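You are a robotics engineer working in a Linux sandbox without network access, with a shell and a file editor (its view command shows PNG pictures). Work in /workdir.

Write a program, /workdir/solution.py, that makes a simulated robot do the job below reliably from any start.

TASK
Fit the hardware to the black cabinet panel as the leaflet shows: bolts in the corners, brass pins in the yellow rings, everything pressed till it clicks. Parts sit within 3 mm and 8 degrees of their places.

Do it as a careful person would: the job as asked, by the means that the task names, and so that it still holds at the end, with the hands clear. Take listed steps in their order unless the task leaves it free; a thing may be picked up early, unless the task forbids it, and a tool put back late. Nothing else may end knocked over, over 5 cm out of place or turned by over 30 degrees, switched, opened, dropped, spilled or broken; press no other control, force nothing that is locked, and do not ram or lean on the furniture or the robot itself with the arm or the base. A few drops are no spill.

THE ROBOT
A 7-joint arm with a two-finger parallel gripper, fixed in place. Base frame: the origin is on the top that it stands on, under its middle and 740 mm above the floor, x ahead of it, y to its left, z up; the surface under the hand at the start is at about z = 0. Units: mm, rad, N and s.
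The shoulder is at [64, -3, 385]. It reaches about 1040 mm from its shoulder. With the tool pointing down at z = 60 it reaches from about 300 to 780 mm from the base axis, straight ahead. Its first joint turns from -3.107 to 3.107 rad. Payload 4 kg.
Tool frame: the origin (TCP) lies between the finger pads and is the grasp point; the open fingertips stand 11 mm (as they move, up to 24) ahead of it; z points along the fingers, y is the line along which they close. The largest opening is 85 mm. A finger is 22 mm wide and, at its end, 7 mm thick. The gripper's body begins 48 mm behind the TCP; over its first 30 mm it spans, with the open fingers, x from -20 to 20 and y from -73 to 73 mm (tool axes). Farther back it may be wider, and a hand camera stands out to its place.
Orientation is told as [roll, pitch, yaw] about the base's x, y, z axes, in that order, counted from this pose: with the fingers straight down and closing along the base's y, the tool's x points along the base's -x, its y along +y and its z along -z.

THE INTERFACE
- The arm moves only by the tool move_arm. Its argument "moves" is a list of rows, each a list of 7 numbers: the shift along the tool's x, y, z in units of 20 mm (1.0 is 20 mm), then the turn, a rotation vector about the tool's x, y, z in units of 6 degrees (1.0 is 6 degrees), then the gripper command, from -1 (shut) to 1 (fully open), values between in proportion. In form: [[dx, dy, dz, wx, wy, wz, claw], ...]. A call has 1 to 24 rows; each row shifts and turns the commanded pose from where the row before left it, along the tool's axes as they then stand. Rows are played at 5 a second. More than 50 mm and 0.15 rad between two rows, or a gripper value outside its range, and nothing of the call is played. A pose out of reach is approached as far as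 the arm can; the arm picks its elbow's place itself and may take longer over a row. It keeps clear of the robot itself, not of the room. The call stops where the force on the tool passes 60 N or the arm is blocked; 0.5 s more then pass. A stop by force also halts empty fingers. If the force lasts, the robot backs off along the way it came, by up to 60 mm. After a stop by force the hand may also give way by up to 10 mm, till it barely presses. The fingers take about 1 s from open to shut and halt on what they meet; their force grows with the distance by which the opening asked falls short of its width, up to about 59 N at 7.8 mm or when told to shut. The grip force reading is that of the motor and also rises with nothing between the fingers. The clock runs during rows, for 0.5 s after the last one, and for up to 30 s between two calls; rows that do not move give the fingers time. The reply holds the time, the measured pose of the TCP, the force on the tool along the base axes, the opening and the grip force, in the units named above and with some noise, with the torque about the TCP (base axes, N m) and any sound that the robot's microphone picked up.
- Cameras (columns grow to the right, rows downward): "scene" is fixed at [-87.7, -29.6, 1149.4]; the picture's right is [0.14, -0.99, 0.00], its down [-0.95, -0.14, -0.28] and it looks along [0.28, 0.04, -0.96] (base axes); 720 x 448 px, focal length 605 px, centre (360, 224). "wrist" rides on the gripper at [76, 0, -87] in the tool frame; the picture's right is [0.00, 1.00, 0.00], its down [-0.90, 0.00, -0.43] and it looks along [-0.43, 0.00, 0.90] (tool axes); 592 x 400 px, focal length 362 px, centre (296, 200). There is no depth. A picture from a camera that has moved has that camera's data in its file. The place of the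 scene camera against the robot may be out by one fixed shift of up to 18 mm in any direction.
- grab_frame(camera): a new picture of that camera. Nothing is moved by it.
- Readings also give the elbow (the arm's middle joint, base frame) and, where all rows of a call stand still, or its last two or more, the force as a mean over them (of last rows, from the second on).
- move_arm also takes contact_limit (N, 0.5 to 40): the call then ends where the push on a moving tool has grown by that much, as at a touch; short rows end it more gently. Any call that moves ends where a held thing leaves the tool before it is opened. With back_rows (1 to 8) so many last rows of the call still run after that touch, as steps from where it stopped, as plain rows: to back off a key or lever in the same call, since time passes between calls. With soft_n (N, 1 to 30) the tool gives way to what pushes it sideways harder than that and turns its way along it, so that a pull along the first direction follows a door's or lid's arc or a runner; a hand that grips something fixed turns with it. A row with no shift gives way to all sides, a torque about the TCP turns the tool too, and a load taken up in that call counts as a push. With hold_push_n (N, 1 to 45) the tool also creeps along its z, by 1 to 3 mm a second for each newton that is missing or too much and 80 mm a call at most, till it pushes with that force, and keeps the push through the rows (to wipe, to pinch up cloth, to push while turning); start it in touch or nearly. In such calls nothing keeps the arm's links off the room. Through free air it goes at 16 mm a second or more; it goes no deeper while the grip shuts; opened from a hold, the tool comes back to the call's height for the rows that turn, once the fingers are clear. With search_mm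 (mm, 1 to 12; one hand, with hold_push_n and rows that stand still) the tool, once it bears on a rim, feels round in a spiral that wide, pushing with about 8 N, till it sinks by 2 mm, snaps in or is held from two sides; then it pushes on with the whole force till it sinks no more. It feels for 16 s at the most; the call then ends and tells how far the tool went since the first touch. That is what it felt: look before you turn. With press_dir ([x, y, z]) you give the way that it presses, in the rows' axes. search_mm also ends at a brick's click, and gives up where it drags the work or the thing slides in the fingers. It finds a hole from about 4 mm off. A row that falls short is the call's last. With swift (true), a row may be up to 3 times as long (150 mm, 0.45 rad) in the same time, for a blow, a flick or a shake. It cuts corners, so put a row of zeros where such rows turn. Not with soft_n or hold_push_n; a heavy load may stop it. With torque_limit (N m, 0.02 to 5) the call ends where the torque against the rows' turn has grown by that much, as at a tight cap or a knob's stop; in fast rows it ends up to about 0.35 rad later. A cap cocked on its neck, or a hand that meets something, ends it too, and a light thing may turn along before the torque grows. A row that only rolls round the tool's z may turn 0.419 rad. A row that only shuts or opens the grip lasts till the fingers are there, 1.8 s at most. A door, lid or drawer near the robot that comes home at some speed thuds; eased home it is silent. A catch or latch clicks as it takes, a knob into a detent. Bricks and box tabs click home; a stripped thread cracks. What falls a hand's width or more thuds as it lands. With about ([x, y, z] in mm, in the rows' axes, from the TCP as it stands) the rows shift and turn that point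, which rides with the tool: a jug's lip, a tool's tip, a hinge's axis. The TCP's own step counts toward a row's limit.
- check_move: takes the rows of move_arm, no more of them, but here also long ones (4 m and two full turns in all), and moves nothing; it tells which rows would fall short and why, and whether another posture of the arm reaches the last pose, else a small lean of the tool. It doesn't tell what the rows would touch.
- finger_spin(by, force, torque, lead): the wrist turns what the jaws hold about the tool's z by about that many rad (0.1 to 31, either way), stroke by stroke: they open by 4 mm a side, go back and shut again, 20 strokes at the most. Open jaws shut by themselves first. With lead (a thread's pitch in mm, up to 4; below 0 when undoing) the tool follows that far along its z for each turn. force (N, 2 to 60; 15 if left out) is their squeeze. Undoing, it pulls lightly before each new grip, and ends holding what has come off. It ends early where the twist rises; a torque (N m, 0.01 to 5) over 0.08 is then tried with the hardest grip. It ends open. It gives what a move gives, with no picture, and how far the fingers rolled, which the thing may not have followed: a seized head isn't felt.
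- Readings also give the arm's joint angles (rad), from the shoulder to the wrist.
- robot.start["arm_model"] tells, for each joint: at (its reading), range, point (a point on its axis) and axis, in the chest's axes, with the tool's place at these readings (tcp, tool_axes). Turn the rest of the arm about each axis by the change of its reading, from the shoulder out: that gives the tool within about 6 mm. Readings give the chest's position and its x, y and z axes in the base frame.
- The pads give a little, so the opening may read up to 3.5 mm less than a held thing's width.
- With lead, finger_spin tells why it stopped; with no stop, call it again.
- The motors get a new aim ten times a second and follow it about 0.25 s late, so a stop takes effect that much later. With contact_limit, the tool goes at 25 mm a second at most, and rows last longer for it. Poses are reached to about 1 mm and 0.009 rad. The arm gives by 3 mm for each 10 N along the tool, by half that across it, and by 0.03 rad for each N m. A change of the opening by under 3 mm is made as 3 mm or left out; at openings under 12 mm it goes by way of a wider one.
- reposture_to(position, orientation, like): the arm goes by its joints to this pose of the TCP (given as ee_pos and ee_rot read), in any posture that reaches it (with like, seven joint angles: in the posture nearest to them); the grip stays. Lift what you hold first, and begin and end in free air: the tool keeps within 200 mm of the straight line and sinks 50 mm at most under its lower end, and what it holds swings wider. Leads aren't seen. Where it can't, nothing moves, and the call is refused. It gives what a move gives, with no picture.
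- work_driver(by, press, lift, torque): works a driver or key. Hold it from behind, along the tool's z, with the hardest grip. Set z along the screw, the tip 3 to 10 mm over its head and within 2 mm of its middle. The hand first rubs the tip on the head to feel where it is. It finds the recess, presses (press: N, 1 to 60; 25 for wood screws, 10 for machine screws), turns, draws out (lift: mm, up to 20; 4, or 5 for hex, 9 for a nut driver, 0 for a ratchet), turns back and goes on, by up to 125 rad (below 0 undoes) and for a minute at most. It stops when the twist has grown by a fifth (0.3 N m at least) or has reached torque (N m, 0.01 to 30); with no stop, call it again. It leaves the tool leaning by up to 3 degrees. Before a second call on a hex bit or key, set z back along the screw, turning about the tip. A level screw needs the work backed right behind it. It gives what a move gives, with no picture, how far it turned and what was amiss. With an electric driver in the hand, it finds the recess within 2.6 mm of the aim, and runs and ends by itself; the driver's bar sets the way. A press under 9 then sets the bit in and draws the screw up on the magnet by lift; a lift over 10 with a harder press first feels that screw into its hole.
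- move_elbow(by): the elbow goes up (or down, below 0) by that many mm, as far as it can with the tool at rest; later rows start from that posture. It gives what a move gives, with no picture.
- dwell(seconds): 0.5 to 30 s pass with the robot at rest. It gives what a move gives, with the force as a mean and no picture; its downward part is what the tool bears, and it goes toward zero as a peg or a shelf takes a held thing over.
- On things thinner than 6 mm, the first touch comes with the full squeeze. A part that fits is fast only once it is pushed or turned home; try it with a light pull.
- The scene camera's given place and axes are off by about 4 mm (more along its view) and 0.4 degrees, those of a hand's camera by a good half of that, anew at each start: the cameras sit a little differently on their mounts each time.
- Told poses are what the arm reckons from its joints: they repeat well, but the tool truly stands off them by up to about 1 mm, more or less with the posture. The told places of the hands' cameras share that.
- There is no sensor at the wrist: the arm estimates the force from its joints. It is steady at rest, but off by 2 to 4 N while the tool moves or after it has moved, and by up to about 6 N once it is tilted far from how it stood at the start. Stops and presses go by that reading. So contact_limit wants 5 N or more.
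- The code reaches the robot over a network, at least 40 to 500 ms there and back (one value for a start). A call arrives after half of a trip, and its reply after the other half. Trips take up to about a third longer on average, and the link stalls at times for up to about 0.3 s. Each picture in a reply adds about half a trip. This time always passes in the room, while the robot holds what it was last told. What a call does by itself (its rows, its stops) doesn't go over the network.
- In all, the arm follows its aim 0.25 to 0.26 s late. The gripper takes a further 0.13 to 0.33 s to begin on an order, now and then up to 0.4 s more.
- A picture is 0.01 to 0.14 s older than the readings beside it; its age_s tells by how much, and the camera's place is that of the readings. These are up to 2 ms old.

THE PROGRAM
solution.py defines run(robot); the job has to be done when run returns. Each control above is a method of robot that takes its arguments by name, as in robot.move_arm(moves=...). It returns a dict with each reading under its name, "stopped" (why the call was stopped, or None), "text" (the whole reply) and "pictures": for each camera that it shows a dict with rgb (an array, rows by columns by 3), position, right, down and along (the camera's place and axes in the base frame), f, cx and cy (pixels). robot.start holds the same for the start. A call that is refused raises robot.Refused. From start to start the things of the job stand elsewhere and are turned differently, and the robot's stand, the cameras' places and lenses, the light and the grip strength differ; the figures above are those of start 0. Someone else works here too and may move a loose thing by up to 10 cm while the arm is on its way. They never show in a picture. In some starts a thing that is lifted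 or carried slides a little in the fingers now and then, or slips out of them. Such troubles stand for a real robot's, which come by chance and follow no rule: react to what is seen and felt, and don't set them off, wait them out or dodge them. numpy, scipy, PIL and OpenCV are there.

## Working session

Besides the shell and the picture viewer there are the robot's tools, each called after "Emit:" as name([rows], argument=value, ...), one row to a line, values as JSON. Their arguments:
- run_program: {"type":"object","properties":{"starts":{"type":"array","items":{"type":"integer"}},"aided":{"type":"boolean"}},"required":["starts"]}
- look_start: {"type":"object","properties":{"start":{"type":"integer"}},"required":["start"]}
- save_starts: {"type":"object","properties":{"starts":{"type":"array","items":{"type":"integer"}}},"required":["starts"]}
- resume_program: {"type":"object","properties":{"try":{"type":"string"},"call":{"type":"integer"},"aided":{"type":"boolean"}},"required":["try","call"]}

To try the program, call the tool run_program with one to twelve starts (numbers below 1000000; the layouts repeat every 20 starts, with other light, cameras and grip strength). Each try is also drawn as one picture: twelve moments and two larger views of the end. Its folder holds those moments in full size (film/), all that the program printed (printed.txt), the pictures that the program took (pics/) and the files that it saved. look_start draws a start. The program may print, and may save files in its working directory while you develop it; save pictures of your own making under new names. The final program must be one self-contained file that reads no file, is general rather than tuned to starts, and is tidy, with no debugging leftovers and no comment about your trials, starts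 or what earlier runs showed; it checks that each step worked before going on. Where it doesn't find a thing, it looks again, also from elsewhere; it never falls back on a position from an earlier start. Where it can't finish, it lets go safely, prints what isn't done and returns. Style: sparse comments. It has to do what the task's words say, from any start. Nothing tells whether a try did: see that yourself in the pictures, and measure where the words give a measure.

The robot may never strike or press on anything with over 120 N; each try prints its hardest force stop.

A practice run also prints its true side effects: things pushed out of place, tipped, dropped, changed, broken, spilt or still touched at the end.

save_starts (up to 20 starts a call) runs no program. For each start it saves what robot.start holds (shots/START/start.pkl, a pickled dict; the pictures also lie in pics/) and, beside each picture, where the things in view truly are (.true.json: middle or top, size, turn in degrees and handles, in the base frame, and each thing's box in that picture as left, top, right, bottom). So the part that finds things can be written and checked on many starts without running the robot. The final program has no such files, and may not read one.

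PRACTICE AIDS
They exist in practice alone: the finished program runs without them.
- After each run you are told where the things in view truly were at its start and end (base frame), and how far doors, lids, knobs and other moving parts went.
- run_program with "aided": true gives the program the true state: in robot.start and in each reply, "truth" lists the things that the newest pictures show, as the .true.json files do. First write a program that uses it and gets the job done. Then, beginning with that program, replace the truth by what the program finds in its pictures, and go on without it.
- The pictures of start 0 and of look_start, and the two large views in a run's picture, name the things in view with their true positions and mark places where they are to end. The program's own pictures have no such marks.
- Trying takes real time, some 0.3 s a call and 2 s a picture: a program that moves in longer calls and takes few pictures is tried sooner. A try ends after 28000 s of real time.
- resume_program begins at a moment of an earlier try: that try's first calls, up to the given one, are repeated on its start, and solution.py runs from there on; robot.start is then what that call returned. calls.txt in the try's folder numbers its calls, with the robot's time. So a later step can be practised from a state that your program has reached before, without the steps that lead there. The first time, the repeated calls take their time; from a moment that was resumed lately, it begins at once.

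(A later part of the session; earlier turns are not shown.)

```bash
cd /workdir && cat src/a_head.py src/b_kin.py src/c_solid.py
```

```text
"""Fits the cabinet hardware to the panel in the leaflet's order."""
import itertools

import cv2
import numpy as np
from scipy import ndimage
from scipy.optimize import least_squares
from scipy.spatial import ConvexHull, cKDTree
from scipy.spatial.transform import Rotation

DEG = np.pi / 180
EX, EY, EZ = np.eye(3)
DOWN = np.diag([-1.0, 1.0, -1.0])


class Trouble(Exception):
    """A step did not work out."""


# ---------------------------------------------------------------- geometry

def unit(v):
    v = np.asarray(v, float)
    return v / np.linalg.norm(v, axis=-1, keepdims=True)


def turn(w):
    return cv2.Rodrigues(np.asarray(w, float))[0]


def turn_of(R):
    return Rotation.from_matrix(R).as_rotvec()


def wrap(a):
    return (a + np.pi) % (2 * np.pi) - np.pi


def pose(p=(0, 0, 0), R=None):
    T = np.eye(4)
    T[:3, 3] = p
    if R is not None:
        T[:3, :3] = R
    return T


def flat(x, y, z, yaw=0.0):
    return pose((x, y, z), turn(EZ * yaw))


def inv(T):
    return pose(-T[:3, :3].T @ T[:3, 3], T[:3, :3].T)


def carry(T, points):
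    return np.asarray(points, float) @ T[:3, :3].T + T[:3, 3]


def shifted(T, d):
    return pose(T[:3, 3] + d, T[:3, :3])


def nudged(T, step):
    """T shifted by step[:3] and turned about its own origin by step[3:]."""
    return pose(T[:3, 3] + step[:3], turn(step[3:]) @ T[:3, :3])


def apart(A, B):
    return np.linalg.norm(A[:3, 3] - B[:3, 3]), np.linalg.norm(turn_of(A[:3, :3].T @ B[:3, :3]))


def between(A, B, t):
    w = turn_of(A[:3, :3].T @ B[:3, :3])
    return pose(A[:3, 3] * (1 - t) + B[:3, 3] * t, A[:3, :3] @ turn(w * t))


def heading(v):
    return np.arctan2(v[1], v[0])


def tool_axes(yaw, lean=0.0):
    """Fingers down, camera on the side opposite to yaw; a positive lean raises the camera."""
    return turn(EZ * yaw) @ turn(EY * lean) @ DOWN


# ---------------------------------------------------------------- the arm

class Kinematics:
    """Joint angles of the arm with its elbow up, good to a few degrees."""

    def __init__(self, start):
        model = start["arm_model"]
        chest = np.array(start["chest position"], float)
        self.frame = np.eye(4)
        self.at = np.array(model["at"])
        self.points = np.array(model["point"]) + chest
        self.axes = unit(model["axis"])
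        axes = Rotation.from_matrix(np.array(model["tool_axes"]).T).as_matrix()
        self.tool = pose(np.array(model["tcp"]) + chest, axes)
        self.zero, points, self.zero_axes = self.chain(np.zeros(7))
        self.shoulder = np.array([points[0][0], points[0][1], points[1][2]])
        self.upper = points[3][2] - points[1][2]
        self.fore = points[5][2] - points[3][2]
        self.hand = self.zero[2, 3] - points[5][2]
        self.signs = np.sign(self.zero_axes[np.arange(7), [2, 1, 2, 1, 2, 1, 2]])

    def chain(self, q):
        T, points, axes = np.eye(4), [], []
        for point, axis, angle in zip(self.points, self.axes, q - self.at):
            points.append(carry(T, point))
            axes.append(T[:3, :3] @ axis)
            R = turn(axis * angle)
            T = T @ pose(point - R @ point, R)
        return T @ self.tool, np.array(points), np.array(axes)

    def forward(self, q):
        return inv(self.frame) @ self.chain(q)[0]

    def solve(self, T):
        """The joint angles for a tool pose, or None if it is out of reach."""
        T = self.frame @ T
        w = T[:3, 3] - self.hand * T[:3, 2] - self.shoulder
        c = (w @ w - self.upper ** 2 - self.fore ** 2) / (2 * self.upper * self.fore)
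        if not np.cos(2.5) < c < np.cos(0.25) or np.hypot(w[0], w[1]) < 120:
            return None
        elbow = np.arccos(c)
        lift = np.arctan2(np.hypot(w[0], w[1]), w[2]) - np.arctan2(
            self.fore * np.sin(elbow), self.upper + self.fore * c)
        W = (turn(EZ * heading(w)) @ turn(EY * (lift + elbow))).T @ T[:3, :3] @ self.zero[:3, :3].T
        twist, bend = np.arctan2(W[1, 2], W[0, 2]), np.arccos(np.clip(W[2, 2], -1, 1))
        roll = np.arctan2(W[1, 0] - W[0, 1], W[0, 0] + W[1, 1])
        if abs(twist) > (2.1 if bend > 0.35 else np.pi / 2):
            twist, bend = wrap(twist + np.pi), -bend
        twist *= min(1.0, abs(bend) / 0.15)
        return np.array([heading(w), lift, 0, elbow, twist, bend, wrap(roll - twist)]) * self.signs

    def strain(self, T):
        """0 for an easy pose, rising toward the joints' ends, infinite past them."""
        q = self.solve(T)
        if q is None:
            return np.inf
        q = np.abs(q)
        room = np.array([2.9 - q[0], 2.5 - q[3], q[3] - 0.25, 1.97 - q[5], 2.9 - q[6]])
        if room.min() < 0:
            return np.inf
        return float(np.sum(np.clip(1 - room / [0.3, 0.08, 0.4, 0.25, 0.4], 0, 1) ** 2) + 0.1 * q[4] ** 2)


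# ---------------------------------------------------------------- clearance

def block(x0, x1, y0, y1, z0, z1):
    """A box as its frame; the last row holds its half sizes."""
    B = pose(((x0 + x1) / 2, (y0 + y1) / 2, (z0 + z1) / 2))
    B[3, :3] = abs(x1 - x0) / 2, abs(y1 - y0) / 2, abs(z1 - z0) / 2
    return B


def placed(T, boxes):
    boxes = np.array(boxes, float).reshape(-1, 4, 4)
    boxes[:, :3] = T[:3, :3] @ boxes[:, :3]
    boxes[:, :3, 3] += T[:3, 3]
    return boxes


def nearby(boxes, point, reach):
    outside = np.abs(np.einsum("bi,bij->bj", point - boxes[:, :3, 3], boxes[:, :3, :3])) - boxes[:, 3, :3]
    return boxes[np.linalg.norm(np.maximum(outside, 0), axis=1) < reach]


def clearances(A, B, shifts, cap):
    """The least gap between two sets of boxes for each shift of the first; below 0 they overlap."""
    d = B[None, :, :3, 3] - A[:, None, :3, 3]
    outside = np.abs(np.einsum("abi,bij->abj", d, B[:, :3, :3])) - B[None, :, 3, :3]
    rough = np.linalg.norm(np.maximum(outside, 0), axis=2) - np.linalg.norm(A[:, 3, :3], axis=1)[:, None]
    i, j = np.nonzero(rough < cap + np.linalg.norm(shifts, axis=1).max())
    if not len(i):
        return np.full(len(shifts), float(cap))
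    a, b = A[i, :3, :3].transpose(0, 2, 1), B[j, :3, :3].transpose(0, 2, 1)
    axes = np.concatenate([a, b, np.cross(a[:, :, None], b[:, None]).reshape(-1, 9, 3)], axis=1)
    length = np.linalg.norm(axes, axis=2, keepdims=True)
    axes = np.where(length > 0.05, axes / np.maximum(length, 0.05), a[:, :1])
    sizes = np.abs(axes @ A[i, :3, :3]) @ A[i, 3, :3, None] + np.abs(axes @ B[j, :3, :3]) @ B[j, 3, :3, None]
    gaps = np.abs(axes @ d[i, j, :, None] - axes @ shifts.T) - sizes
    return np.minimum(gaps.max(axis=1).min(axis=0), cap)


def clearance(A, B, cap=30.0):
    return float(clearances(A, B, np.zeros((1, 3)), cap)[0])


CAMERA = pose((75.6, 0, -87.45), turn(EY * -25.47 * DEG) @ turn(EZ * 90 * DEG))


def tip_reach(gap):
    return float(np.interp(gap, [0, 8, 18, 28, 42, 60, 85], [24.0, 24.3, 24.3, 23.6, 22.0, 18.7, 11.0]))


def finger_boxes(gap):
    tip, y = tip_reach(gap), gap / 2
    return np.array([block(-w, w, s * y, s * (y + t), tip - back, tip - front) for s in (1, -1)
                     for w, t, front, back in ((11, 7, 0, 19), (9, 12.5, 5, 19), (12, 14, 19, 38))])


def body_boxes(gap):
    tip, y = tip_reach(gap), gap / 2
    return np.array([block(-19, 19, s * max(y - 10, 0), s * (y + 30), -48, tip - 38) for s in (1, -1)] + [
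        block(-20, 20, -73, 73, -78, -48), block(-38, 38, -50, 50, -145, -78), block(-47, 47, -47, 47, -355, -145),
        block(20, 70, -15, 15, -140, -95), block(40, 90, -46, 46, -200, -140),
        placed(CAMERA, block(-22, 22, -22, 22, -26, 2))[0]])


ROBOT_STAND = np.array([block(-90, 127, -134, 224, 68, 102), block(-90, 90, -90, 90, 0, 70),
                        block(-122, 122, -45, 45, 0, 70), block(-45, 45, -122, 122, 0, 70),
                        block(5, 115, -55, 55, 100, 440), block(-85, 5, 125, 215, 100, 1200)])
```

```bash
cd /workdir && cat src/d_view.py src/e_panel.py
```

```text
# ---------------------------------------------------------------- pictures

CORNERS = np.array(list(itertools.product((-1.0, 1.0), repeat=3)))


def corners_of(boxes):
    return (CORNERS * boxes[:, None, 3, :3]) @ boxes[:, :3, :3].transpose(0, 2, 1) + boxes[:, None, :3, 3]


def sample(image, uv):
    """Bilinear values of an image at any array of pixel places."""
    uv = np.asarray(uv, np.float32)
    rows = uv.reshape(-1, uv.shape[-2], 2)
    parts = [cv2.remap(image, rows[i:i + 30000], None, cv2.INTER_LINEAR, borderMode=cv2.BORDER_REPLICATE)
             for i in range(0, len(rows), 30000)]
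    return np.concatenate(parts).reshape(uv.shape[:-1] + image.shape[2:])


class View:
    """A wrist picture with the camera's pose and the pixels that the fingers leave free."""

    def __init__(self, picture, gap):
        self.rgb = np.asarray(picture["rgb"], np.float32)
        axes = np.array([picture["right"], picture["down"], picture["along"]], float).T
        self.told = pose(picture["position"], Rotation.from_matrix(axes).as_matrix())
        self.f = float(picture["f"])
        self.centre = np.array([picture["cx"], picture["cy"]]) - 0.5
        self.gap = gap
        self.soft = cv2.GaussianBlur(self.rgb, (0, 0), 0.6)
        light = self.soft.mean(axis=2)
        red, green, blue = cv2.split(cv2.GaussianBlur(self.rgb, (0, 0), 0.8))
        tones = np.dstack([light, 1.5 * (red - green), 1.5 * (green - blue)])
        dx, dy = (cv2.Scharr(tones, -1, *order) / 32 for order in ((1, 0), (0, 1)))
        tensor = np.dstack([(dx * dx).sum(axis=2), (dx * dy).sum(axis=2), (dy * dy).sum(axis=2)])
        grain = np.sqrt(np.percentile(tensor[::3, ::3, 0] + tensor[::3, ::3, 2], 40))
        self.tensor = tensor / (2.0 * grain + 0.025 * cv2.GaussianBlur(light, (0, 0), 3))[..., None] ** 2
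        self.settle(np.eye(4), np.eye(4))

    def settle(self, frame, mount):
        """Takes the camera's pose into the given frame, corrected for how it sits on its mount."""
        self.C = CAMERA @ mount
        free = np.full(self.rgb.shape[:2], 255, np.uint8)
        tip, y = tip_reach(self.gap), self.gap / 2 + 0.7
        links = [block(-w, w, s * y, s * (y + thick), tip - back, tip - front) for s in (1, -1)
                 for w, thick, front, back in ((11, 7.5, 2, 42), (8, 15, 5, 42), (15, 31, 42, 70))]
        for box in corners_of(np.array(links)):
            self.paint(free, box, 0)
        free = cv2.erode(free, np.ones((7, 7) if self.gap > 70 else (3, 1), np.uint8), borderValue=0)
        self.free = free > 0
        self.C = inv(frame) @ self.told @ mount
        self.furniture = None
        return self

    def ignore(self, boxes):
        """Leaves out the pixels that show these boxes."""
        free = self.free.astype(np.uint8)
        for box in corners_of(boxes):
            ahead = (box - self.eye) @ self.C[:3, 2] - 10
            cuts = [(box[i] * ahead[j] - box[j] * ahead[i]) / (ahead[j] - ahead[i])
                    for i in range(8) for j in range(8) if ahead[i] > 0 > ahead[j]]
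            if ahead.max() > 0:
                self.paint(free, np.array([*box[ahead > 0], *cuts]), 0)
        self.free = free > 0
        return self

    @property
    def eye(self):
        return self.C[:3, 3]

    def project(self, points):
        p = (np.asarray(points, float) - self.C[:3, 3]) @ self.C[:3, :3]
        return p[..., :2] * (self.f / np.maximum(p[..., 2:], 5.0)) + self.centre

    def on_level(self, uv, z):
        """Where the rays through these pixels meet the level z."""
        d = (np.asarray(uv, float) - self.centre) / self.f @ self.C[:3, :2].T + self.C[:3, 2]
        return self.eye + d * ((z - self.eye[2]) / np.minimum(d[..., 2:], -1e-3))

    def shows(self, uv):
        u, v = np.moveaxis(np.clip(np.round(uv), 0, np.array(self.free.shape[::-1]) - 1).astype(int), -1, 0)
        return self.free[v, u]

    def sees(self, points):
        return self.shows(self.project(points))

    def paint(self, image, points, value):
        uv = np.clip(self.project(points), -5000, 5000)
        cv2.fillConvexPoly(image, cv2.convexHull(np.round(uv * 8).astype(np.int32)), value, shift=3)


# ---------------------------------------------------------------- the panel
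# From here on places are in the panel's frame: its middle, x to the right, y toward the groove.

TABLE, BOARD, RACK, PANEL = 0.0, 15.0, 27.0, 33.0
HOLES = np.array([(x, y, 2.5) for y in (-93, 66) for x in (-64, -32, 0, 32, 64)]
                 + [(x, -93, 4) for x in (-138, -106, 106, 138)]
                 + [(x, y, 4) for x in (-189, 189) for y in (-92, -40, 20, 72)]
                 + [(x, 98, 2.5) for x in (-118, -102, 47, 63)] + [(135, 50, 5), (135, 82, 5)], float)
HOLE_TOPS = np.column_stack([HOLES[:, :2], np.full(len(HOLES), PANEL)])


def hole_spots(view):
    """Places on the panel's level where a small warm spot lies on a dark ground."""
    rgb = view.rgb
    scale = view.f / (view.eye[2] - PANEL)
    warm = cv2.GaussianBlur(rgb[..., 0] - rgb[..., 2], (0, 0), 2.8 * scale)
    size = int(13 * scale) * 2 + 1
    ground = cv2.medianBlur(rgb.astype(np.uint8), size).astype(np.float32)
    rise = warm - (ground[..., 0] - ground[..., 2])
    dull = (np.abs(ground[..., 0] - ground[..., 2]) < 0.2 * ground[..., 1] + 4) & (ground[..., 1] < 170)
    peak = (rise == cv2.dilate(rise, np.ones((size // 2, size // 2)))) & dull & view.free & (rise > 3)
    v, u = np.nonzero(peak)
    keep = np.argsort(-rise[v, u])[:70]
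    return view.on_level(np.column_stack([u, v])[keep], PANEL)[:, :2] if len(keep) else np.zeros((0, 2))


def match_panel(view):
    """The panel's frame from the pattern of its holes, or None."""
    spots, holes = hole_spots(view) @ (1, 1j), HOLES[:, :2] @ (1, 1j)
    if len(spots) < 12:
        return None
    i, j = np.triu_indices(len(spots), 1)
    seen, known = spots[j] - spots[i], holes[None] - holes[:, None]
    k, a, b = np.nonzero((np.abs(np.abs(seen)[:, None, None] - np.abs(known)) < 3) & (np.abs(known) > 120))
    if not len(k):
        return None
    spin = seen[k] / known[a, b]
    spin /= np.abs(spin)
    origin = (spots[i[k]] + spots[j[k]] - spin * (holes[a] + holes[b])) / 2
    guess = origin[:, None] + spin[:, None] * holes
    miss, nearest = cKDTree(np.column_stack([spots.real, spots.imag])).query(
        np.stack([guess.real, guess.imag], -1), distance_upper_bound=5)
    score = np.clip(1 - (miss / 5) ** 2, 0, 1).sum(axis=1)
    best = np.argmax(score)
    hit = np.isfinite(miss[best])
    rivals = score[np.abs(guess - guess[best]).max(axis=1) > 20]
    if hit.sum() < 14 or score[best] < rivals.max(initial=0) + 3:
        return None
    p, q = holes[hit], spots[nearest[best, hit]]
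    yaw = np.angle(np.sum((q - q.mean()) * np.conj(p - p.mean())))
    origin = q.mean() - np.exp(1j * yaw) * p.mean()
    return flat(origin.real, origin.imag, 0, yaw)


def find_holes(view, reach):
    """Indices and pixel places of the open holes whose light rims show within reach of their places."""
    angles = np.arange(24) * np.pi / 12
    ring = np.column_stack([np.cos(angles), np.sin(angles), 0 * angles])
    grid = np.arange(-reach, reach + 0.01, 0.5)
    shifts = np.array([(x, y, 0) for x in grid for y in grid])
    light = view.soft[..., 0]
    found, places = [], []
    for k, (top, radius) in enumerate(zip(HOLE_TOPS, HOLES[:, 2])):
        ray = view.eye - top
        pixel = np.linalg.norm(ray) / view.f
        if ray[2] < 0.45 * np.linalg.norm(ray) or not view.sees(top + ring * (radius + 3)).all():
            continue
        rim, outer, inner = (sample(light, view.project(top + shifts[:, None] + ring * r))
                             for r in (radius + 0.8, radius + 2.2 + pixel, radius * 0.35))
        fit = np.clip(rim - outer, -30, 30).mean(axis=1) + 0.3 * np.clip(rim - inner, -60, 60).mean(axis=1)
        if fit.max() < 12 or inner[np.argmax(fit)].mean() > 1.1 * outer[np.argmax(fit)].mean():
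            continue
        middle = top + shifts[np.argmax(fit)]
        radii = radius + 1.3 + np.linspace(-1, 1, 21) * (0.6 + 1.2 * pixel)
        fall = -np.diff(sample(light, view.project(middle + ring[:, None] * radii[:, None])), axis=1)
        strength = fall.max(axis=1)
        weight = np.clip(fall - 0.5 * strength[:, None], 0, None)
        edge = weight @ (radii[1:] + radii[:-1]) / 2 / (weight.sum(axis=1) + 1e-6)
        A = np.column_stack([ring[:, :2], np.ones(24)])
        w = np.clip(strength / max(np.median(strength), 1e-3), 0, 1)
        for _ in range(3):
            x = np.linalg.lstsq(A * w[:, None], edge * w, rcond=None)[0]
            off = np.abs(A @ x - edge)
            w = w / np.sqrt(1 + (off / (0.5 * pixel)) ** 2)
        if np.percentile(off, 75) < 0.1 + 0.3 * pixel and abs(x[2] - radius - 1.3) < 0.5 + 0.6 * pixel:
            found.append(k)
            places.append(view.project(middle + (x[0], x[1], 0)))
    return np.array(found, int), np.reshape(places, (-1, 2))


def calibrate(views, frame):
    """The panel's frame and the camera's seat on its mount that fit the holes in all views."""
    mount = np.eye(4)
    for reach in (7, 2):
        sights = [(view, *find_holes(view.settle(frame, mount), reach)) for view in views]
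        sights = [s for s in sights if len(s[1]) >= 4]

        def unpack(x):
            return flat(x[0], x[1], x[2], x[3] / 200) @ frame, pose(x[4:7], turn(x[7:10] / 200))

        def misses(x):
            P, M = unpack(x)
            out = [x[2:3] / 0.5, x[4:7] / 8, x[7:10] / 2.5, x[10:] / 0.4]
            for (view, found, places), slack in zip(sights, x[10:].reshape(-1, 6)):
                view.C = nudged(inv(P) @ view.told @ M, slack * (1, 1, 1, 1e-3, 1e-3, 1e-3))
                out.append((view.project(HOLE_TOPS[found]) - places).ravel() / 0.3)
            return np.concatenate(out)

        if len(sights) < 3:
            raise Trouble("too few holes are seen")
        frame, mount = unpack(least_squares(misses, np.zeros(10 + 6 * len(sights)), loss="soft_l1", max_nfev=20).x)
    return frame, mount
```

```bash
cd /workdir && cat src/f_shape.py src/g_kinds.py
```

```text
# ---------------------------------------------------------------- shapes

def slab(x0, x1, y0, y1, z0, z1, bevel=0.0):
    """The corners of a box whose top edges may be bevelled."""
    levels = [(z0, 0), (z1 - bevel, 0), (z1, bevel)] if bevel else [(z0, 0), (z1, 0)]
    return np.array([(x, y, z) for z, b in levels for x in (x0 + b, x1 - b) for y in (y0 + b, y1 - b)], float)


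def turned(x, y, *profile, sides=16):
    """The corners of an upright round body, from pairs of height and radius."""
    angles = (np.arange(sides) + 0.5) * 2 * np.pi / sides
    return np.array([(x + r * np.cos(a), y + r * np.sin(a), z) for z, r in profile for a in angles])


def prism(outline, z0, z1):
    return np.array([(x, y, z) for z in (z0, z1) for x, y in outline], float)


def box_planes(boxes):
    normals = np.concatenate([boxes[:, :3, :3], -boxes[:, :3, :3]], axis=2).transpose(0, 2, 1)
    offsets = -np.einsum("bfi,bi->bf", normals, boxes[:, :3, 3]) - np.tile(boxes[:, 3, :3], 2)
    return np.dstack([normals, offsets]).reshape(-1, 4), np.arange(len(boxes)) * 6


def hidden(points, eye, planes, starts, slack=0.15):
    """Whether the lines from the points to the eye pass through one of some convex bodies."""
    if not len(planes) or not len(points):
        return np.zeros(len(points), bool)
    a = planes[:, :3] @ points.T + planes[:, 3:] + slack
    b = (planes[:, :3] @ eye + planes[:, 3] + slack)[:, None] - a
    t = -a / np.where(np.abs(b) < 1e-9, 1e-9, b)
    enter = np.maximum.reduceat(np.where(b < -1e-9, t, 0), starts)
    leave = np.minimum.reduceat(np.where(b < -1e-9, 1, t), starts)
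    return (np.maximum(enter, 0) < np.minimum(leave, 1)).any(axis=0)


class Shape:
    """A body of convex pieces, with flat marks on it, as points along its edges and on its faces."""

    def __init__(self, pieces, marks=(), spacing=1.6):
        self.pieces = list(pieces)
        self.corners = np.concatenate(self.pieces)
        self.middle = (self.corners.min(axis=0) + self.corners.max(axis=0)) / 2
        self.radius = np.linalg.norm(self.corners - self.middle, axis=1).max()
        self.boxes = np.array([block(*np.column_stack([p.min(axis=0), p.max(axis=0)]).ravel()) for p in self.pieces])
        planes, edges, skin, first = [], [], [], 0
        for points in self.pieces:
            hull = ConvexHull(points)
            planes.append(np.unique(hull.equations.round(5), axis=0))
            for f, (corners, neighbours) in enumerate(zip(hull.simplices, hull.neighbors)):
                n, (a, b, c) = hull.equations[f, :3], points[corners]
                skin += [((u * a + v * b + (1 - u - v) * c), n, np.linalg.norm(np.cross(b - a, c - a)))
                         for u, v in ((0.2, 0.2), (0.6, 0.2), (0.2, 0.6))]
                for k, g in enumerate(neighbours):
                    if g > f and n @ hull.equations[g, :3] < 0.9999:
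                        edges.append((*(first + np.delete(corners, k)), n, hull.equations[g, :3], False))
            first += len(points)
        for outline, normal in marks:
            n = len(outline)
            edges += [(first + k, first + (k + 1) % n, np.array(normal), np.array(normal), True) for k in range(n)]
            first += n
        self.planes, self.starts = np.concatenate(planes), np.cumsum([0] + [len(p) for p in planes[:-1]])
        self.skin, self.skin_normals, self.skin_areas = (np.array(column) for column in zip(*skin))
        nodes = np.concatenate([self.corners] + [outline for outline, _ in marks])
        i, j, one, other, drawn = (np.array(column) for column in zip(*edges))
        length = np.linalg.norm(nodes[j] - nodes[i], axis=1)
        count = np.ceil(length / spacing).astype(int)
        e = np.repeat(np.arange(len(i)), count)
        t = np.concatenate([(np.arange(n) + 0.5) / n for n in count])[:, None]
        self.points, self.runs = nodes[i[e]] * (1 - t) + nodes[j[e]] * t, (nodes[j] - nodes[i])[e] / count[e, None]
        self.one, self.other = one[e], other[e]
        bend = np.sum(self.one * self.other, axis=1)
        self.crease = np.where(drawn[e], 0.7, np.where(bend < 0.3, 0.8, np.where(bend < 0.85, 0.3, 0.0)))
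        self.links = i[e], j[e], t

    def showing(self, eye):
        """The indices and weights of the edge points that show toward an eye in the shape's own frame."""
        ray = eye - self.points
        a, b = np.sum(self.one * ray, axis=1) > 0, np.sum(self.other * ray, axis=1) > 0
        weight = np.where(a != b, 1.0, self.crease * a)
        k = np.nonzero(weight)[0]
        k = k[~hidden(self.points[k], eye, self.planes, self.starts)]
        return k, weight[k]

    def edges(self, T, view, screens=None):
        """The edge points that a view shows: index, place, pixel, normal in the picture and weight."""
        k, weight = self.showing(carry(inv(T), view.eye))
        p = carry(T, self.points[k])
        if screens is not None:
            keep = ~hidden(p, view.eye, *screens, slack=0.7)
            k, p, weight = k[keep], p[keep], weight[keep]
        uv = view.project(p)
        run = view.project(p + self.runs[k] @ T[:3, :3].T) - uv
        length = np.linalg.norm(run, axis=1) + 1e-9
        keep = view.shows(uv)
        normal = run[:, ::-1] * (-1, 1) / length[:, None]
        return k[keep], p[keep], uv[keep], normal[keep], (weight * length)[keep]


def edge_peaks(view, uv, normal, offsets):
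    """How clearly an edge crosses each normal at each offset, from 0 to 1."""
    J = sample(view.tensor, uv[:, None] + normal[:, None] * offsets[:, None])
    nx, ny = normal.T[..., None]
    across = J[..., 0] * nx ** 2 + 2 * J[..., 1] * nx * ny + J[..., 2] * ny ** 2
    strength = np.sqrt(np.maximum(2 * across - J[..., 0] - J[..., 2], 0))
    top = ndimage.maximum_filter1d(strength, 5, axis=1) + 1e-6
    return (strength / top) ** 4 * top ** 2 / (top ** 2 + 1)


def stiffness(shifts, turns, axes=np.eye(3)):
    """How firmly a guess is trusted, from its spread along and about three axes."""
    S = np.zeros((6, 6))
    S[:3, :3] = axes / np.square(np.ones(3) * shifts) @ axes.T
    S[3:, 3:] = axes / np.square(np.ones(3) * turns) @ axes.T
    return S


def fit(shape, guess, views, trust, boxes=(), reach=3.0):
    """The pose near the guess at which the shape's edges lie on those in the views."""
    screens = box_planes(boxes) if len(boxes) else None
    pivot = pose(shape.middle)
    start = T = guess @ pivot
    scales = [view.f / np.linalg.norm(view.eye - T[:3, 3]) for view in views]
    spread = max(reach * np.mean(scales) / 2, 0.8)
    while True:
        offsets = np.arange(-np.ceil(5 * spread + 3), np.ceil(5 * spread + 3) + 1) / 2
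        rows = []
        for view in views:
            _, p, uv, normal, weight = shape.edges(T @ inv(pivot), view, screens)
            if len(p):
                depth = (p - view.eye) @ view.C[:3, 2]
                g = np.column_stack([normal * view.f, -np.sum(normal * (uv - view.centre), axis=1)])
                g = g @ view.C[:3, :3].T / depth[:, None]
                rows.append((np.hstack([g, np.cross(p - T[:3, 3], g)]), edge_peaks(view, uv, normal, offsets), weight))
        if not rows:
            return guess
        J, peaks, weight = (np.concatenate(column) for column in zip(*rows))
        strayed = np.concatenate([T[:3, 3] - start[:3, 3], turn_of(T[:3, :3] @ start[:3, :3].T)])
        step = np.zeros(6)
        for _ in range(6):
            pull = peaks * np.exp(-0.5 * ((offsets - (J @ step)[:, None]) / spread) ** 2)
            mass = pull.sum(axis=1) + 1e-9
            w = weight * mass / (mass + 0.6) / (8 * spread ** 2)
            step = np.linalg.solve((J.T * w) @ J + trust, (J.T * w) @ (pull @ offsets / mass) - trust @ strayed)
        T = nudged(T, step)
        if spread <= 0.8:
            return T @ inv(pivot)
        spread = max(spread * 0.6, 0.8)


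# ---------------------------------------------------------------- the kit
# A part's own frame lies at the level of the panel's top when the part is fitted.

def peg(x, y, radius, depth):
    return turned(x, y, (-depth, radius - 1), (1 - depth, radius), (0, radius))


def disc(x, y, z, radius, sides=12):
    return turned(x, y, (z, radius), sides=sides), EZ


def window(x0, x1, y, z):
    return np.array([(x0, -y, z), (x1, -y, z), (x1, y, z), (x0, y, z)]), EZ


def mirrored(outline):
    return [(x, s * y) for x, y in outline for s in (1, -1)]


SHAPES = {
    "dowel": Shape([turned(0, 0, (-12, 2.8), (-10.8, 3.9), (16.8, 3.9), (18, 2.8))]),
    "bolt": Shape([peg(0, 0, 3.9, 10), turned(0, 0, (0, 4.9), (1.6, 4.9)), turned(0, 0, (1.6, 3.9), (25.7, 3.9)),
                   turned(0, 0, (25.7, 1.8), (29.3, 1.8)),
                   turned(0, 0, (29.3, 2.3), (30.6, 3.7), (33.6, 3.7), (34.6, 2.7))]),
    "pin": Shape([peg(0, 0, 2.3, 9), turned(0, 0, (0, 4.9), (1.3, 4.9)), turned(0, 0, (1.3, 3.9), (13, 3.9), (14, 2.9))]),
    "clip": Shape([slab(-14, 14, -7, 7, 0, 16.2), peg(-8, 0, 2.3, 9), peg(8, 0, 2.3, 9)],
                  [window(2.2, 9.7, 4.3, 16.2), window(-9.7, -2.2, 4.3, 16.2)]),
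    "plate": Shape([prism([(s * x, y) for x, y in mirrored([(20, 9), (22, 8.6), (23.7, 7.5), (24.8, 5.9), (25.2, 4)])
                           for s in (1, -1)], 0, 3.8),
                    slab(-6, 6, -20, 20, 0, 10.5, 1.5), peg(-16, 0, 3.8, 10), peg(16, 0, 3.8, 10)],
                   [disc(-16, 0, 4.3, 3.6), disc(16, 0, 4.3, 3.6)]),
    "hinge": Shape([slab(-9, 9, -23.4, 25.8, 4, 18), slab(-5, 5, -13, 13, 18, 22, 1.3),
                    np.array([(x, y, z) for x in (-8.5, 8.5)
                              for y, z in ((-23.4, 18), (-38.2, 16.6), (-53.6, 11.5), (-53.6, 6), (-23.4, 4.2))]),
                    turned(0, -66.8, (-2.5, 17.5), (9.3, 17.5), sides=24), slab(-6, 6, -66.7, -53.6, 8, 11)]
                   + [prism([(s * x, y - 70.8) for x, y in mirrored([(16, 8.5), (26.2, 7.5), (28.7, 6.2), (29.7, 3.5)])],
                            8, 9.5) for s in (1, -1)],
                   [disc(0, -66.8, 9.3, 15.8, 24), disc(-24, -70.8, 9.5, 2), disc(24, -70.8, 9.5, 2), disc(0, 20, 18, 2.8)]),
    "hinge cover": Shape([slab(-8.7, 8.7, -16.8, 16.8, 18, 26.8, 0.4)]),
    "hanger": Shape([slab(-18, 18, -26, 26, 0, 18.5, 2), peg(0, -16, 4.8, 10), peg(0, 16, 4.8, 10),
                     slab(-6, 6, 26, 66.2, 6, 8.5), slab(-16, 6, 66.2, 68.8, 3, 13)]),
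    "hanger cover": Shape([slab(-20.8, 20.8, -28.8, 28.8, 1, 21, 0.3)],
                          [(np.array([(-9.2, 28.8, 1), (9.2, 28.8, 1), (9.2, 28.8, 14.5), (-9.2, 28.8, 14.5)]), EY)]),
}


def tilted(axis, *angles):
    return [turn(axis * a * DEG) for a in angles]


class Kind:
    """A sort of part: its colour, the ways it can lie, its homes on the board and its places on the panel."""

    def __init__(self, name, colour, twin, lies, homes, places):
        self.name, self.colour, self.twin = name, colour, twin
        self.shape = SHAPES[name]
        self.lies = lies
        self.homes = [flat(*home) for home in homes]
        self.places = [flat(x, y, PANEL) for x, y in places]
        self.round = name in ("dowel", "bolt", "pin")
        self.all_lies = [turn(EX * tilt * DEG) @ turn(EZ * spin) for tilt in range(0, 181, 12 if self.round else 22)
                         for spin in np.linspace(0, np.pi if twin else 2 * np.pi, endpoint=False, num=1 if self.round
                                                 else int((8 if twin else 16) * np.sin(tilt * DEG) + 1))]

    def resting(self, lie, x, y, level, yaw):
        """The pose of the part as it lies on a level with its middle over a point."""
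        R = turn(EZ * yaw) @ lie
        middle = R @ self.shape.middle
        return pose((x - middle[0], y - middle[1], level - (self.shape.corners @ R[2]).min()), R)


PALE, WOOD, BRASS, TEAL = range(4)
ROW = (-395, -350, -305, -260)
KINDS = [
    Kind("dowel", WOOD, True, tilted(EX, 90), [(x, -145, RACK) for x in ROW],
         [(-189, -40), (-189, 20), (189, -40), (189, 20)]),
    Kind("bolt", PALE, False, tilted(EX, 92), [(x, -85, RACK) for x in ROW],
         [(-189, -92), (-189, 72), (189, -92), (189, 72)]),
    Kind("pin", BRASS, False, tilted(EX, 94.5), [(-400, -20, RACK), (-362, -20, RACK)], [(0, -93), (0, 66)]),
    Kind("clip", PALE, True, tilted(EX, 90, 0, 180) + tilted(EY, 90), [(-315, -20, RACK), (-258, -20, RACK)],
         [(-110, 98), (55, 98)]),
    Kind("plate", PALE, True, tilted(EX, 0, 31, 90) + tilted(EY, 47),
         [(280, -145, RACK), (380, -145, RACK)], [(-122, -93), (122, -93)]),
    Kind("hinge", PALE, False, tilted(EX, -4.5, 172) + tilted(EY, 77, -77), [(280, -0.5, 18.7), (380, -0.5, 18.7)],
         [(-122, -93), (122, -93)]),
    Kind("hinge cover", TEAL, True, tilted(EY, 0, 90), [(280, 93, 9.5), (380, 93, 9.5)], [(-122, -93), (122, -93)]),
    Kind("hanger", PALE, False, tilted(EY, 0, 35, -35, 90, -90, 180), [(-380, 60, RACK)], [(135, 66)]),
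    Kind("hanger cover", PALE, False, tilted(EY, 0), [(-280, 75, 14.5)], [(135, 66)]),
]

FLOORS = np.array([block(-1200, 1200, -900, 900, -60, TABLE), block(-440, 440, -190, 140, 0, BOARD),
                   block(-200, 200, -130, 130, 0, PANEL)])
RACKS = np.array([block(-412, -243, -157, -133, 0, RACK), block(-412, -243, -97, -73, 0, RACK),
                  block(-417, -239, -32, -8, 0, RACK), block(-392, -368, 34, 86, 0, RACK),
                  block(-297, -263, 50, 100, 0, 32)]
                 + [block(x - a, x + a, y - b, y + b, 0, z) for x in (280, 380) for y, a, b, z in (
                     (-145, 24, 9, RACK), (0, 8, 23, 22.5), (0, 5, 19, 28), (93, 8, 15, 27.5), (93, 4, 12, 31))]
                 + [block(s * x0, s * x1, t * y0, t * y1, 0, 30) for s in (1, -1) for t in (1, -1)
                    for x0, x1, y0, y1 in ((200, 208, 102, 138), (172, 208, 130, 138), (0, 25, 130, 138), (200, 208, 0, 26))])
FURNITURE = np.concatenate([FLOORS, RACKS])
FIXED = Shape([*corners_of(FURNITURE[1:])], [(slab(-200, 200, 109, 114, PANEL, PANEL)[[0, 1, 3, 2]], EZ)], 2.5)
WALL = np.array([block(-900, -630, -900, 900, 0, 1500)])


def ground(points, boxes=FURNITURE):
    """The height of the furniture under the points."""
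    over = (np.abs(points[..., None, :2] - boxes[:, :2, 3]) < boxes[:, 3, :2]).all(axis=-1)
    return (over * (boxes[:, 2, 3] + boxes[:, 3, 2])).max(axis=-1)


class Part:
    def __init__(self, kind, T, score=0.0):
        self.kind, self.T, self.score = kind, T, score
        self.fitted = False

    @property
    def middle(self):
        return carry(self.T, self.kind.shape.middle)

    @property
    def boxes(self):
        return placed(self.T, self.kind.shape.boxes)
```

```bash
cd /workdir && cat src/h_arm.py src/j_bench.py
```

```text
# ---------------------------------------------------------------- moving

def steps(A, B, step=45.0):
    d, a = apart(A, B)
    n = int(max(1, np.ceil(d / step), np.ceil(a / 0.14)))
    return [between(A, B, (i + 1) / n) for i in range(n)]


def hand_boxes(gap):
    return np.concatenate([finger_boxes(gap), body_boxes(gap)])


def lowest(T, boxes):
    return corners_of(placed(T, boxes))[..., 2].min()


class Arm:
    """The robot's controls, with poses in the working frame."""

    def __init__(self, robot):
        self.robot = robot
        self.kin = Kinematics(robot.start)
        self.frame, self.mount = np.eye(4), np.eye(4)
        self.opening, self.holding = 85.0, None
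        self.clicks = 0
        self.read(robot.start)
        self.aim = self.T

    def adopt(self, frame, mount):
        change = inv(frame) @ self.frame
        self.T, self.aim = change @ self.T, change @ self.aim
        self.frame = self.kin.frame = frame
        self.mount = mount

    def read(self, reply):
        self.reply = reply
        R = Rotation.from_euler("xyz", reply["ee_rot"]).as_matrix() @ DOWN
        self.T = inv(self.frame) @ pose(reply["ee_pos"], R)
        self.q = np.array(reply["joint angles"])
        self.gap = reply["finger_gap"]
        self.force = np.array(reply.get("mean force", reply["force"])) @ self.frame[:3, :3]
        heard = " ".join(line for line in reply.get("text", "").split("\n") if line.startswith("heard"))
        self.clicks += "snap" in heard or "click" in heard
        return reply

    def play(self, poses, **options):
        """Runs through the poses; false if the arm stopped short."""
        rows, at = [], self.aim
        for T in poses:
            D = inv(at) @ T
            rows.append([float(v) for v in (*D[:3, 3] / 20, *turn_of(D[:3, :3]) / (6 * DEG), self.opening / 42.5 - 1)])
            at = T
        for i in range(0, len(rows), 24):
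            reply = self.read(self.robot.move_arm(moves=rows[i:i + 24], **options))
            stopped = reply["stopped"] or "out of reach" in reply["text"]
            self.aim = self.T if stopped else poses[min(i + 23, len(poses) - 1)]
            self.check_grip()
            if stopped:
                return False
        return True

    def check_grip(self):
        if self.holding and not self.holding - 4.5 < self.gap < self.holding + 3:
            self.holding = None
            raise Trouble("the part is not held as it should be")

    def line(self, T, step=45.0, **options):
        return self.play(steps(self.aim, T, step), **options)

    def glide(self, T, **options):
        """Moves on to a pose, making up for how far the arm now stands off its aim."""
        return self.line(T @ inv(self.T) @ self.aim, **options)

    def grip(self, opening):
        self.opening = float(opening)
        self.play([self.aim])

    def take(self, width):
        self.grip(0)
        self.holding = width
        self.check_grip()

    def release(self):
        self.holding = None
        self.grip(min(max(self.gap + 7, 13), 85))

    def reposture(self, T):
        """Goes by the joints to a pose in free air, with the elbow up."""
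        B, q = self.frame @ T, self.kin.solve(T)
        angles = Rotation.from_matrix(B[:3, :3] @ DOWN).as_euler("xyz")
        try:
            reply = self.read(self.robot.reposture_to(position=B[:3, 3].tolist(), orientation=angles.tolist(),
                                                      like=(self.q if q is None else q).tolist()))
        except self.robot.Refused:
            return
        self.aim = self.T if reply["stopped"] else T
        self.check_grip()

    def in_posture(self):
        """Whether the joints stand about as they are reckoned to."""
        q = self.kin.solve(self.aim)
        if q is None or abs(self.q[2]) > 0.4 or abs(self.q[6]) > 2.98:
            return False
        roll = (self.q - q)[[4, 6]] @ self.kin.signs[[4, 6]]
        return abs(self.q[4] - q[4]) < 1.5 and abs(roll) < 1.5

    def swing(self, A, B):
        """Poses from A to B on a straight line in joint space."""
        qa, qb = self.kin.solve(A), self.kin.solve(B)
        Da, Db = inv(self.kin.forward(qa)) @ A, inv(self.kin.forward(qb)) @ B
        n = int(np.abs(qb - qa).sum() / 0.05) + 2
        fine = [self.kin.forward(qa + (qb - qa) * t) @ between(Da, Db, t) for t in np.linspace(0, 1, n)]
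        path = [A]
        for T, after in zip(fine[1:-1], fine[2:]):
            d, a = apart(path[-1], after)
            if d > 45 or a > 0.14:
                path += steps(path[-1], T)
        return path[1:] + steps(path[-1], B)

    def raised(self, T, boxes, height):
        """An easy pose over T at which the boxes clear a height."""
        lift = EZ * max(0.0, height - lowest(T, boxes))
        outward = unit((T[:3, 3] - inv(self.frame)[:3, 3]) * (1, 1, 0))
        options = [shifted(T, lift + outward * out) for out in (0, 40, -40, 80, 120)]
        return min(options, key=lambda V: self.kin.strain(V) + np.linalg.norm(V[:2, 3] - T[:2, 3]) / 60)

    def route(self, goal, obstacles, boxes):
        def room(T):
            return clearance(placed(T, boxes), obstacles)

        best, widest = None, -np.inf
        ends = min(room(self.aim), room(goal), 12.0)
        for height in (0, 90, 140, 200, 290, 380):
            A, B = (self.raised(T, boxes, height) if height else T for T in (self.aim, goal))
            if self.kin.solve(A) is None or self.kin.solve(B) is None:
                continue
            up, across, down = steps(self.aim, A), self.swing(A, B), steps(B, goal)
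            wanted = min(20, ends + 0.15 * apart(A, B)[0] + 20 * apart(A, B)[1])
            spare = min([room(T) - wanted + 1 for T in across] + [room(T) - ends + 1 for T in up + down])
            if spare > widest:
                best, widest = (up if height else []) + across + (down if height else []), spare
            if spare >= 0:
                break
        if widest < -min(14, ends + 2):
            raise Trouble("there is no free way")
        return best

    def travel(self, goal, obstacles, load=()):
        """Takes the hand, with the boxes of its load, to a pose by a free way."""
        boxes = np.concatenate([hand_boxes(max(self.gap, self.opening)), np.reshape(load, (-1, 4, 4))])
        sorted_out = False
        for _ in range(4):
            if self.kin.solve(self.aim) is None:
                self.line(self.raised(self.aim, boxes, lowest(self.aim, boxes) + 20))
            arrived = self.play(self.route(goal, obstacles, boxes))
            d, a = apart(self.T, goal)
            if arrived and d < 2.5 and a < 0.025 and (sorted_out or self.in_posture()):
                return
            self.aim = self.T
            if not self.in_posture():
                self.line(self.raised(self.T, boxes, 130))
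                self.reposture(self.aim)
                sorted_out = True
        raise Trouble("the arm did not arrive")

    def look(self):
        picture = self.robot.grab_frame(camera="wrist")["pictures"]["wrist"]
        return View(picture, self.gap).settle(self.frame, self.mount)

    def viewpoint(self, target, distance, toward, obstacles, spread=(0, 12, 24), yaws=24):
        """An easy tool pose whose camera faces the target from about the direction toward, or None."""
        options = []
        across = unit(np.cross(toward, (0.6, 0.8, 0.01)))
        for off in spread:
            for around in np.arange(8 if off else 1) * np.pi / 4:
                z = -turn(turn(toward * around) @ across * off * DEG) @ toward
                for yaw in (np.arange(yaws) * 2 * np.pi / yaws if np.isscalar(yaws) else yaws):
                    y = np.array([np.cos(yaw), np.sin(yaw), 0])
                    x = unit(np.cross(y, z))
                    T = pose(target - z * distance, np.column_stack([x, np.cross(z, x), z])) @ inv(CAMERA)
                    strain = self.kin.strain(T)
                    if np.isfinite(strain) and T[2, 2] < -0.2:
                        options.append((off / 10 + 2 * strain + 0.3 * np.abs(self.kin.solve(T) - self.q).max(), T))
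        for _, T in sorted(options, key=lambda option: option[0]):
            if clearance(placed(T, hand_boxes(self.opening)), obstacles) > 20:
                return T
        return None


# ---------------------------------------------------------------- the workplace

LEAFLET_LEAN = 27 * DEG
SURVEY = [(450, 110), (300, 110), (100, 110), (-100, 110), (-300, 120), (-440, 120), (-440, -20), (-300, -20),
          (-440, -160), (-300, -160), (-100, -150), (100, -150), (300, -160), (450, -160), (450, -20), (300, -20)]
WIDE_SURVEY = [(x, y) for n, y in enumerate((190, 60, -70, -200, -310))
               for x in range(-490, 531, 145)[::(-1) ** n] if abs(x) > 220 or -250 < y < 150]


def is_home(part):
    return any(apart(part.T, home)[0] < 4 and part.T[2, 2] > 0.99 for home in part.kind.homes)


def find_leaflet(views):
    """The room that the standing leaflet takes, from its light border; all of the back if it is not seen."""
    rim = [(s, 0, 0, 1) for s in range(-200, 201, 40)] + [
        (side * 210, t, -side, 0) for side in (1, -1) for t in range(10, 130, 20)]
    rim = np.array(rim, float)
    up = np.array([0, np.sin(LEAFLET_LEAN), np.cos(LEAFLET_LEAN)])
    pairs = np.array([np.outer(rim[:, 0] + d * rim[:, 2], EX) + np.outer(rim[:, 1] + d * rim[:, 3], up) for d in (4, -7)])
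    feet = np.array([(x, y, 0) for x in range(-180, 181, 4) for y in range(148, 240, 3)], float)
    best = (0.35, None)
    for yaw in np.arange(-6, 7, 2) * DEG:
        points = feet[:, None, None] + pairs @ turn(EZ * yaw).T
        total, count = np.zeros((2, len(feet), len(rim)))
        for view in views:
            uv = view.project(points)
            light, shown = sample(view.soft[..., 2], uv), view.shows(uv).all(axis=1)
            total += shown * ramp((light[:, 0] + 10) / (light[:, 1] + 10), 1.2, 2)
            count += shown
        score = (total / (count + 0.3)).mean(axis=1)
        if score.max() > best[0]:
            best = score.max(), flat(*feet[np.argmax(score)], yaw)
    foot, half = (flat(0, 155, 0), 340) if best[1] is None else (best[1], 214)
    return placed(foot @ pose(R=turn(EX * -LEAFLET_LEAN)), block(-half, half, -4, 90, 0, 302))


class Bench:
    """What is known about the things around the robot, and the looking that keeps it true."""

    def __init__(self, arm):
        self.arm = arm
        self.parts, self.refuted, self.last_seen = [], [], None
        self.find_panel()

    def find_panel(self):
        arm = self.arm
        self.fixed = np.concatenate([ROBOT_STAND, [block(-2000, 2000, -2000, 2000, -50, 280)]])
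        arm.line(shifted(arm.aim, EZ * max(0, 380 - arm.aim[2, 3])))
        for x, y in ((330, 0), (330, -170), (330, 170), (220, -300), (220, 300), (460, 0)):
            overview = self.look_at(np.array([x, y, PANEL]), 520, EZ)
            frame = overview and match_panel(overview)
            if frame is not None:
                break
        else:
            raise Trouble("the panel was not found")
        views = [overview]
        self.adopt(frame, np.eye(4), views)
        for x, yaw in ((-70, 90), (-60, 0), (0, 270), (60, 180), (70, 90)):
            views.append(self.look_at(np.array([x, 0, PANEL]), 280, EZ, yaws=(yaw + np.arange(-45, 46, 15)) * DEG))
        views = [view for view in views if view]
        self.adopt(*calibrate(views, frame), views)
        self.cast = colour_cast(views)

    def adopt(self, frame, mount, views):
        self.arm.adopt(frame, mount)
        self.tall = np.concatenate([find_leaflet([view.settle(frame, mount) for view in views]),
                                    placed(inv(frame), ROBOT_STAND)])
        self.fixed = np.concatenate([FURNITURE, WALL, self.tall])

    def others(self, but=None):
        return np.concatenate([np.zeros((0, 4, 4))] + [part.boxes for part in self.parts if part is not but])

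    def obstacles(self, but=None):
        return np.concatenate([self.fixed, self.others(but)])

    def loose(self, kind):
        return [part for part in self.parts if part.kind is kind and not part.fitted]

    def look_at(self, target, distance, toward, **options):
        """A view of a point from about a given direction, or None if the arm can't get there."""
        obstacles = self.obstacles()
        T = self.arm.viewpoint(target, distance, toward, obstacles, **options)
        if T is None:
            return None
        try:
            self.arm.travel(T, obstacles)
        except Trouble:
            return None
        return self.arm.look()

    def survey(self, spots, height=260):
        self.arm.opening = 85.0
        views = [self.look_at(np.array([x, y, BOARD]), height, EZ, spread=(0, 12, 24, 34)) for x, y in spots]
        return [view.ignore(self.tall) for view in views if view]

    def close_views(self, point, distance=175, count=2):
        """Views of a point from different sides."""
        self.arm.opening = 85.0
        views, first = [], heading(self.arm.T[:3, 0])
        for azimuth in first + np.array([0, 120, -120, 60, -60, 180]) * DEG:
            toward = turn(EZ * azimuth) @ turn(EY * 27 * DEG) @ EZ
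            if len(views) < count and all(unit(view.eye - point) @ toward < 0.93 for view in views):
                view = self.look_at(point, distance, toward, spread=(0, 12, 22))
                if view and not hidden(point[None], view.eye, *box_planes(self.tall))[0]:
                    views.append(view.ignore(self.tall))
        return views

    def locate(self, part):
        """Measures from close by how a loose part lies; if it is not there, it is struck off."""
        kind, middle = part.kind, part.middle
        views = self.close_views(middle, 150 + kind.shape.radius)
        self.strike_off(part, middle)
        if not views:
            return False
        best = examine(kind, part.T, views, self.cast)
        if best.score < 0.6:
            best = polish(best, views, self.cast)
        if best.score < SURE or overlap(best, self.parts):
            rivals = discover(views, self.cast, middle[:2] - 55, middle[:2] + 55, {kind: 1}, self.parts)
            best = max(rivals + [best] * (not overlap(best, self.parts)), key=lambda rival: rival.score, default=None)
        if best is None or best.score < CLOSE_ENOUGH:
            self.refuted.append(part)
            return False
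        part.T, part.score = best.T, best.score
        self.parts.append(part)
        return np.linalg.norm(part.middle - middle) < 25 or self.locate(part)

    def stands_at(self, part, place, views):
        """Whether the views show the part on its place or part way into it."""
        kind, screens = part.kind, nearby(self.obstacles(part), place[:3, 3], 100)
        upright = place @ flat(0, 0, 1, heading((inv(place) @ part.T)[:, 0]))
        fits = [fit(kind.shape, guess, views, stiffness((0.8, 0.8, 2), 0.05), screens, 2.5)
                for guess in (part.T, upright, shifted(upright, EZ * 4))]
        T = max(fits, key=lambda T: support(kind.shape, T, views, screens))
        score = support(kind.shape, T, views, screens) * np.sqrt(colour_match(kind, T, views, self.cast, screens))
        off = T[:3, 3] - place[:3, 3]
        log('stands',kind.name,'%.2f'%score,off,'tilt %.1f'%(np.arccos(T[2,2])/DEG),'truth',truth_off(views[0],kind,place),views[0].name)
        keep(views[0],[(kind.shape,T)],carry(T,kind.shape.middle))
        if score < CLOSE_ENOUGH or np.hypot(*off[:2]) > 3 or off[2] > 10 or T[2, 2] < np.cos(25 * DEG):
            return False
        part.T, part.score = T, score
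        return True

    def strike_off(self, part, point):
        """Forgets where a part is, but for a point to begin the search at."""
        self.parts.remove(part)
        self.last_seen = point

    def missing(self):
        counts = {kind: len(kind.places) - sum(part.kind is kind for part in self.parts) for kind in KINDS}
        return {kind: count for kind, count in counts.items() if count > 0}

    def search(self, spots, height=260):
        """Looks for the missing parts from over the spots, and at the doubtful finds from close by."""
        views = self.survey(spots, height)
        low, high = np.min(spots, axis=0) - 120, np.max(spots, axis=0) + 120
        self.refuted = []
        for _ in range(4):
            found = discover(views, self.cast, low, high, self.missing(), self.parts, self.refuted) if views else []
            self.parts += found
            sure = [part.score > 0.52 or is_home(part) or self.locate(part) for part in found]
            if all(sure):
                break

    def search_for(self, kind):
        """Looks for a missing part around where one was last seen, then all over, then all over from elsewhere."""
        plans = [(SURVEY + [(-100, -20), (100, -20)], 260), (WIDE_SURVEY, 230)]
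        if self.last_seen is not None:
            x, y = np.clip(self.last_seen[:2], (-430, -170), (440, 110))
            plans.insert(0, ([(x + dx, y + dy) for dx, dy in ((-60, -50), (60, -50), (60, 50), (-60, 50))], 250))
        for spots, height in plans:
            if not self.loose(kind):
                self.search(spots, height)
```

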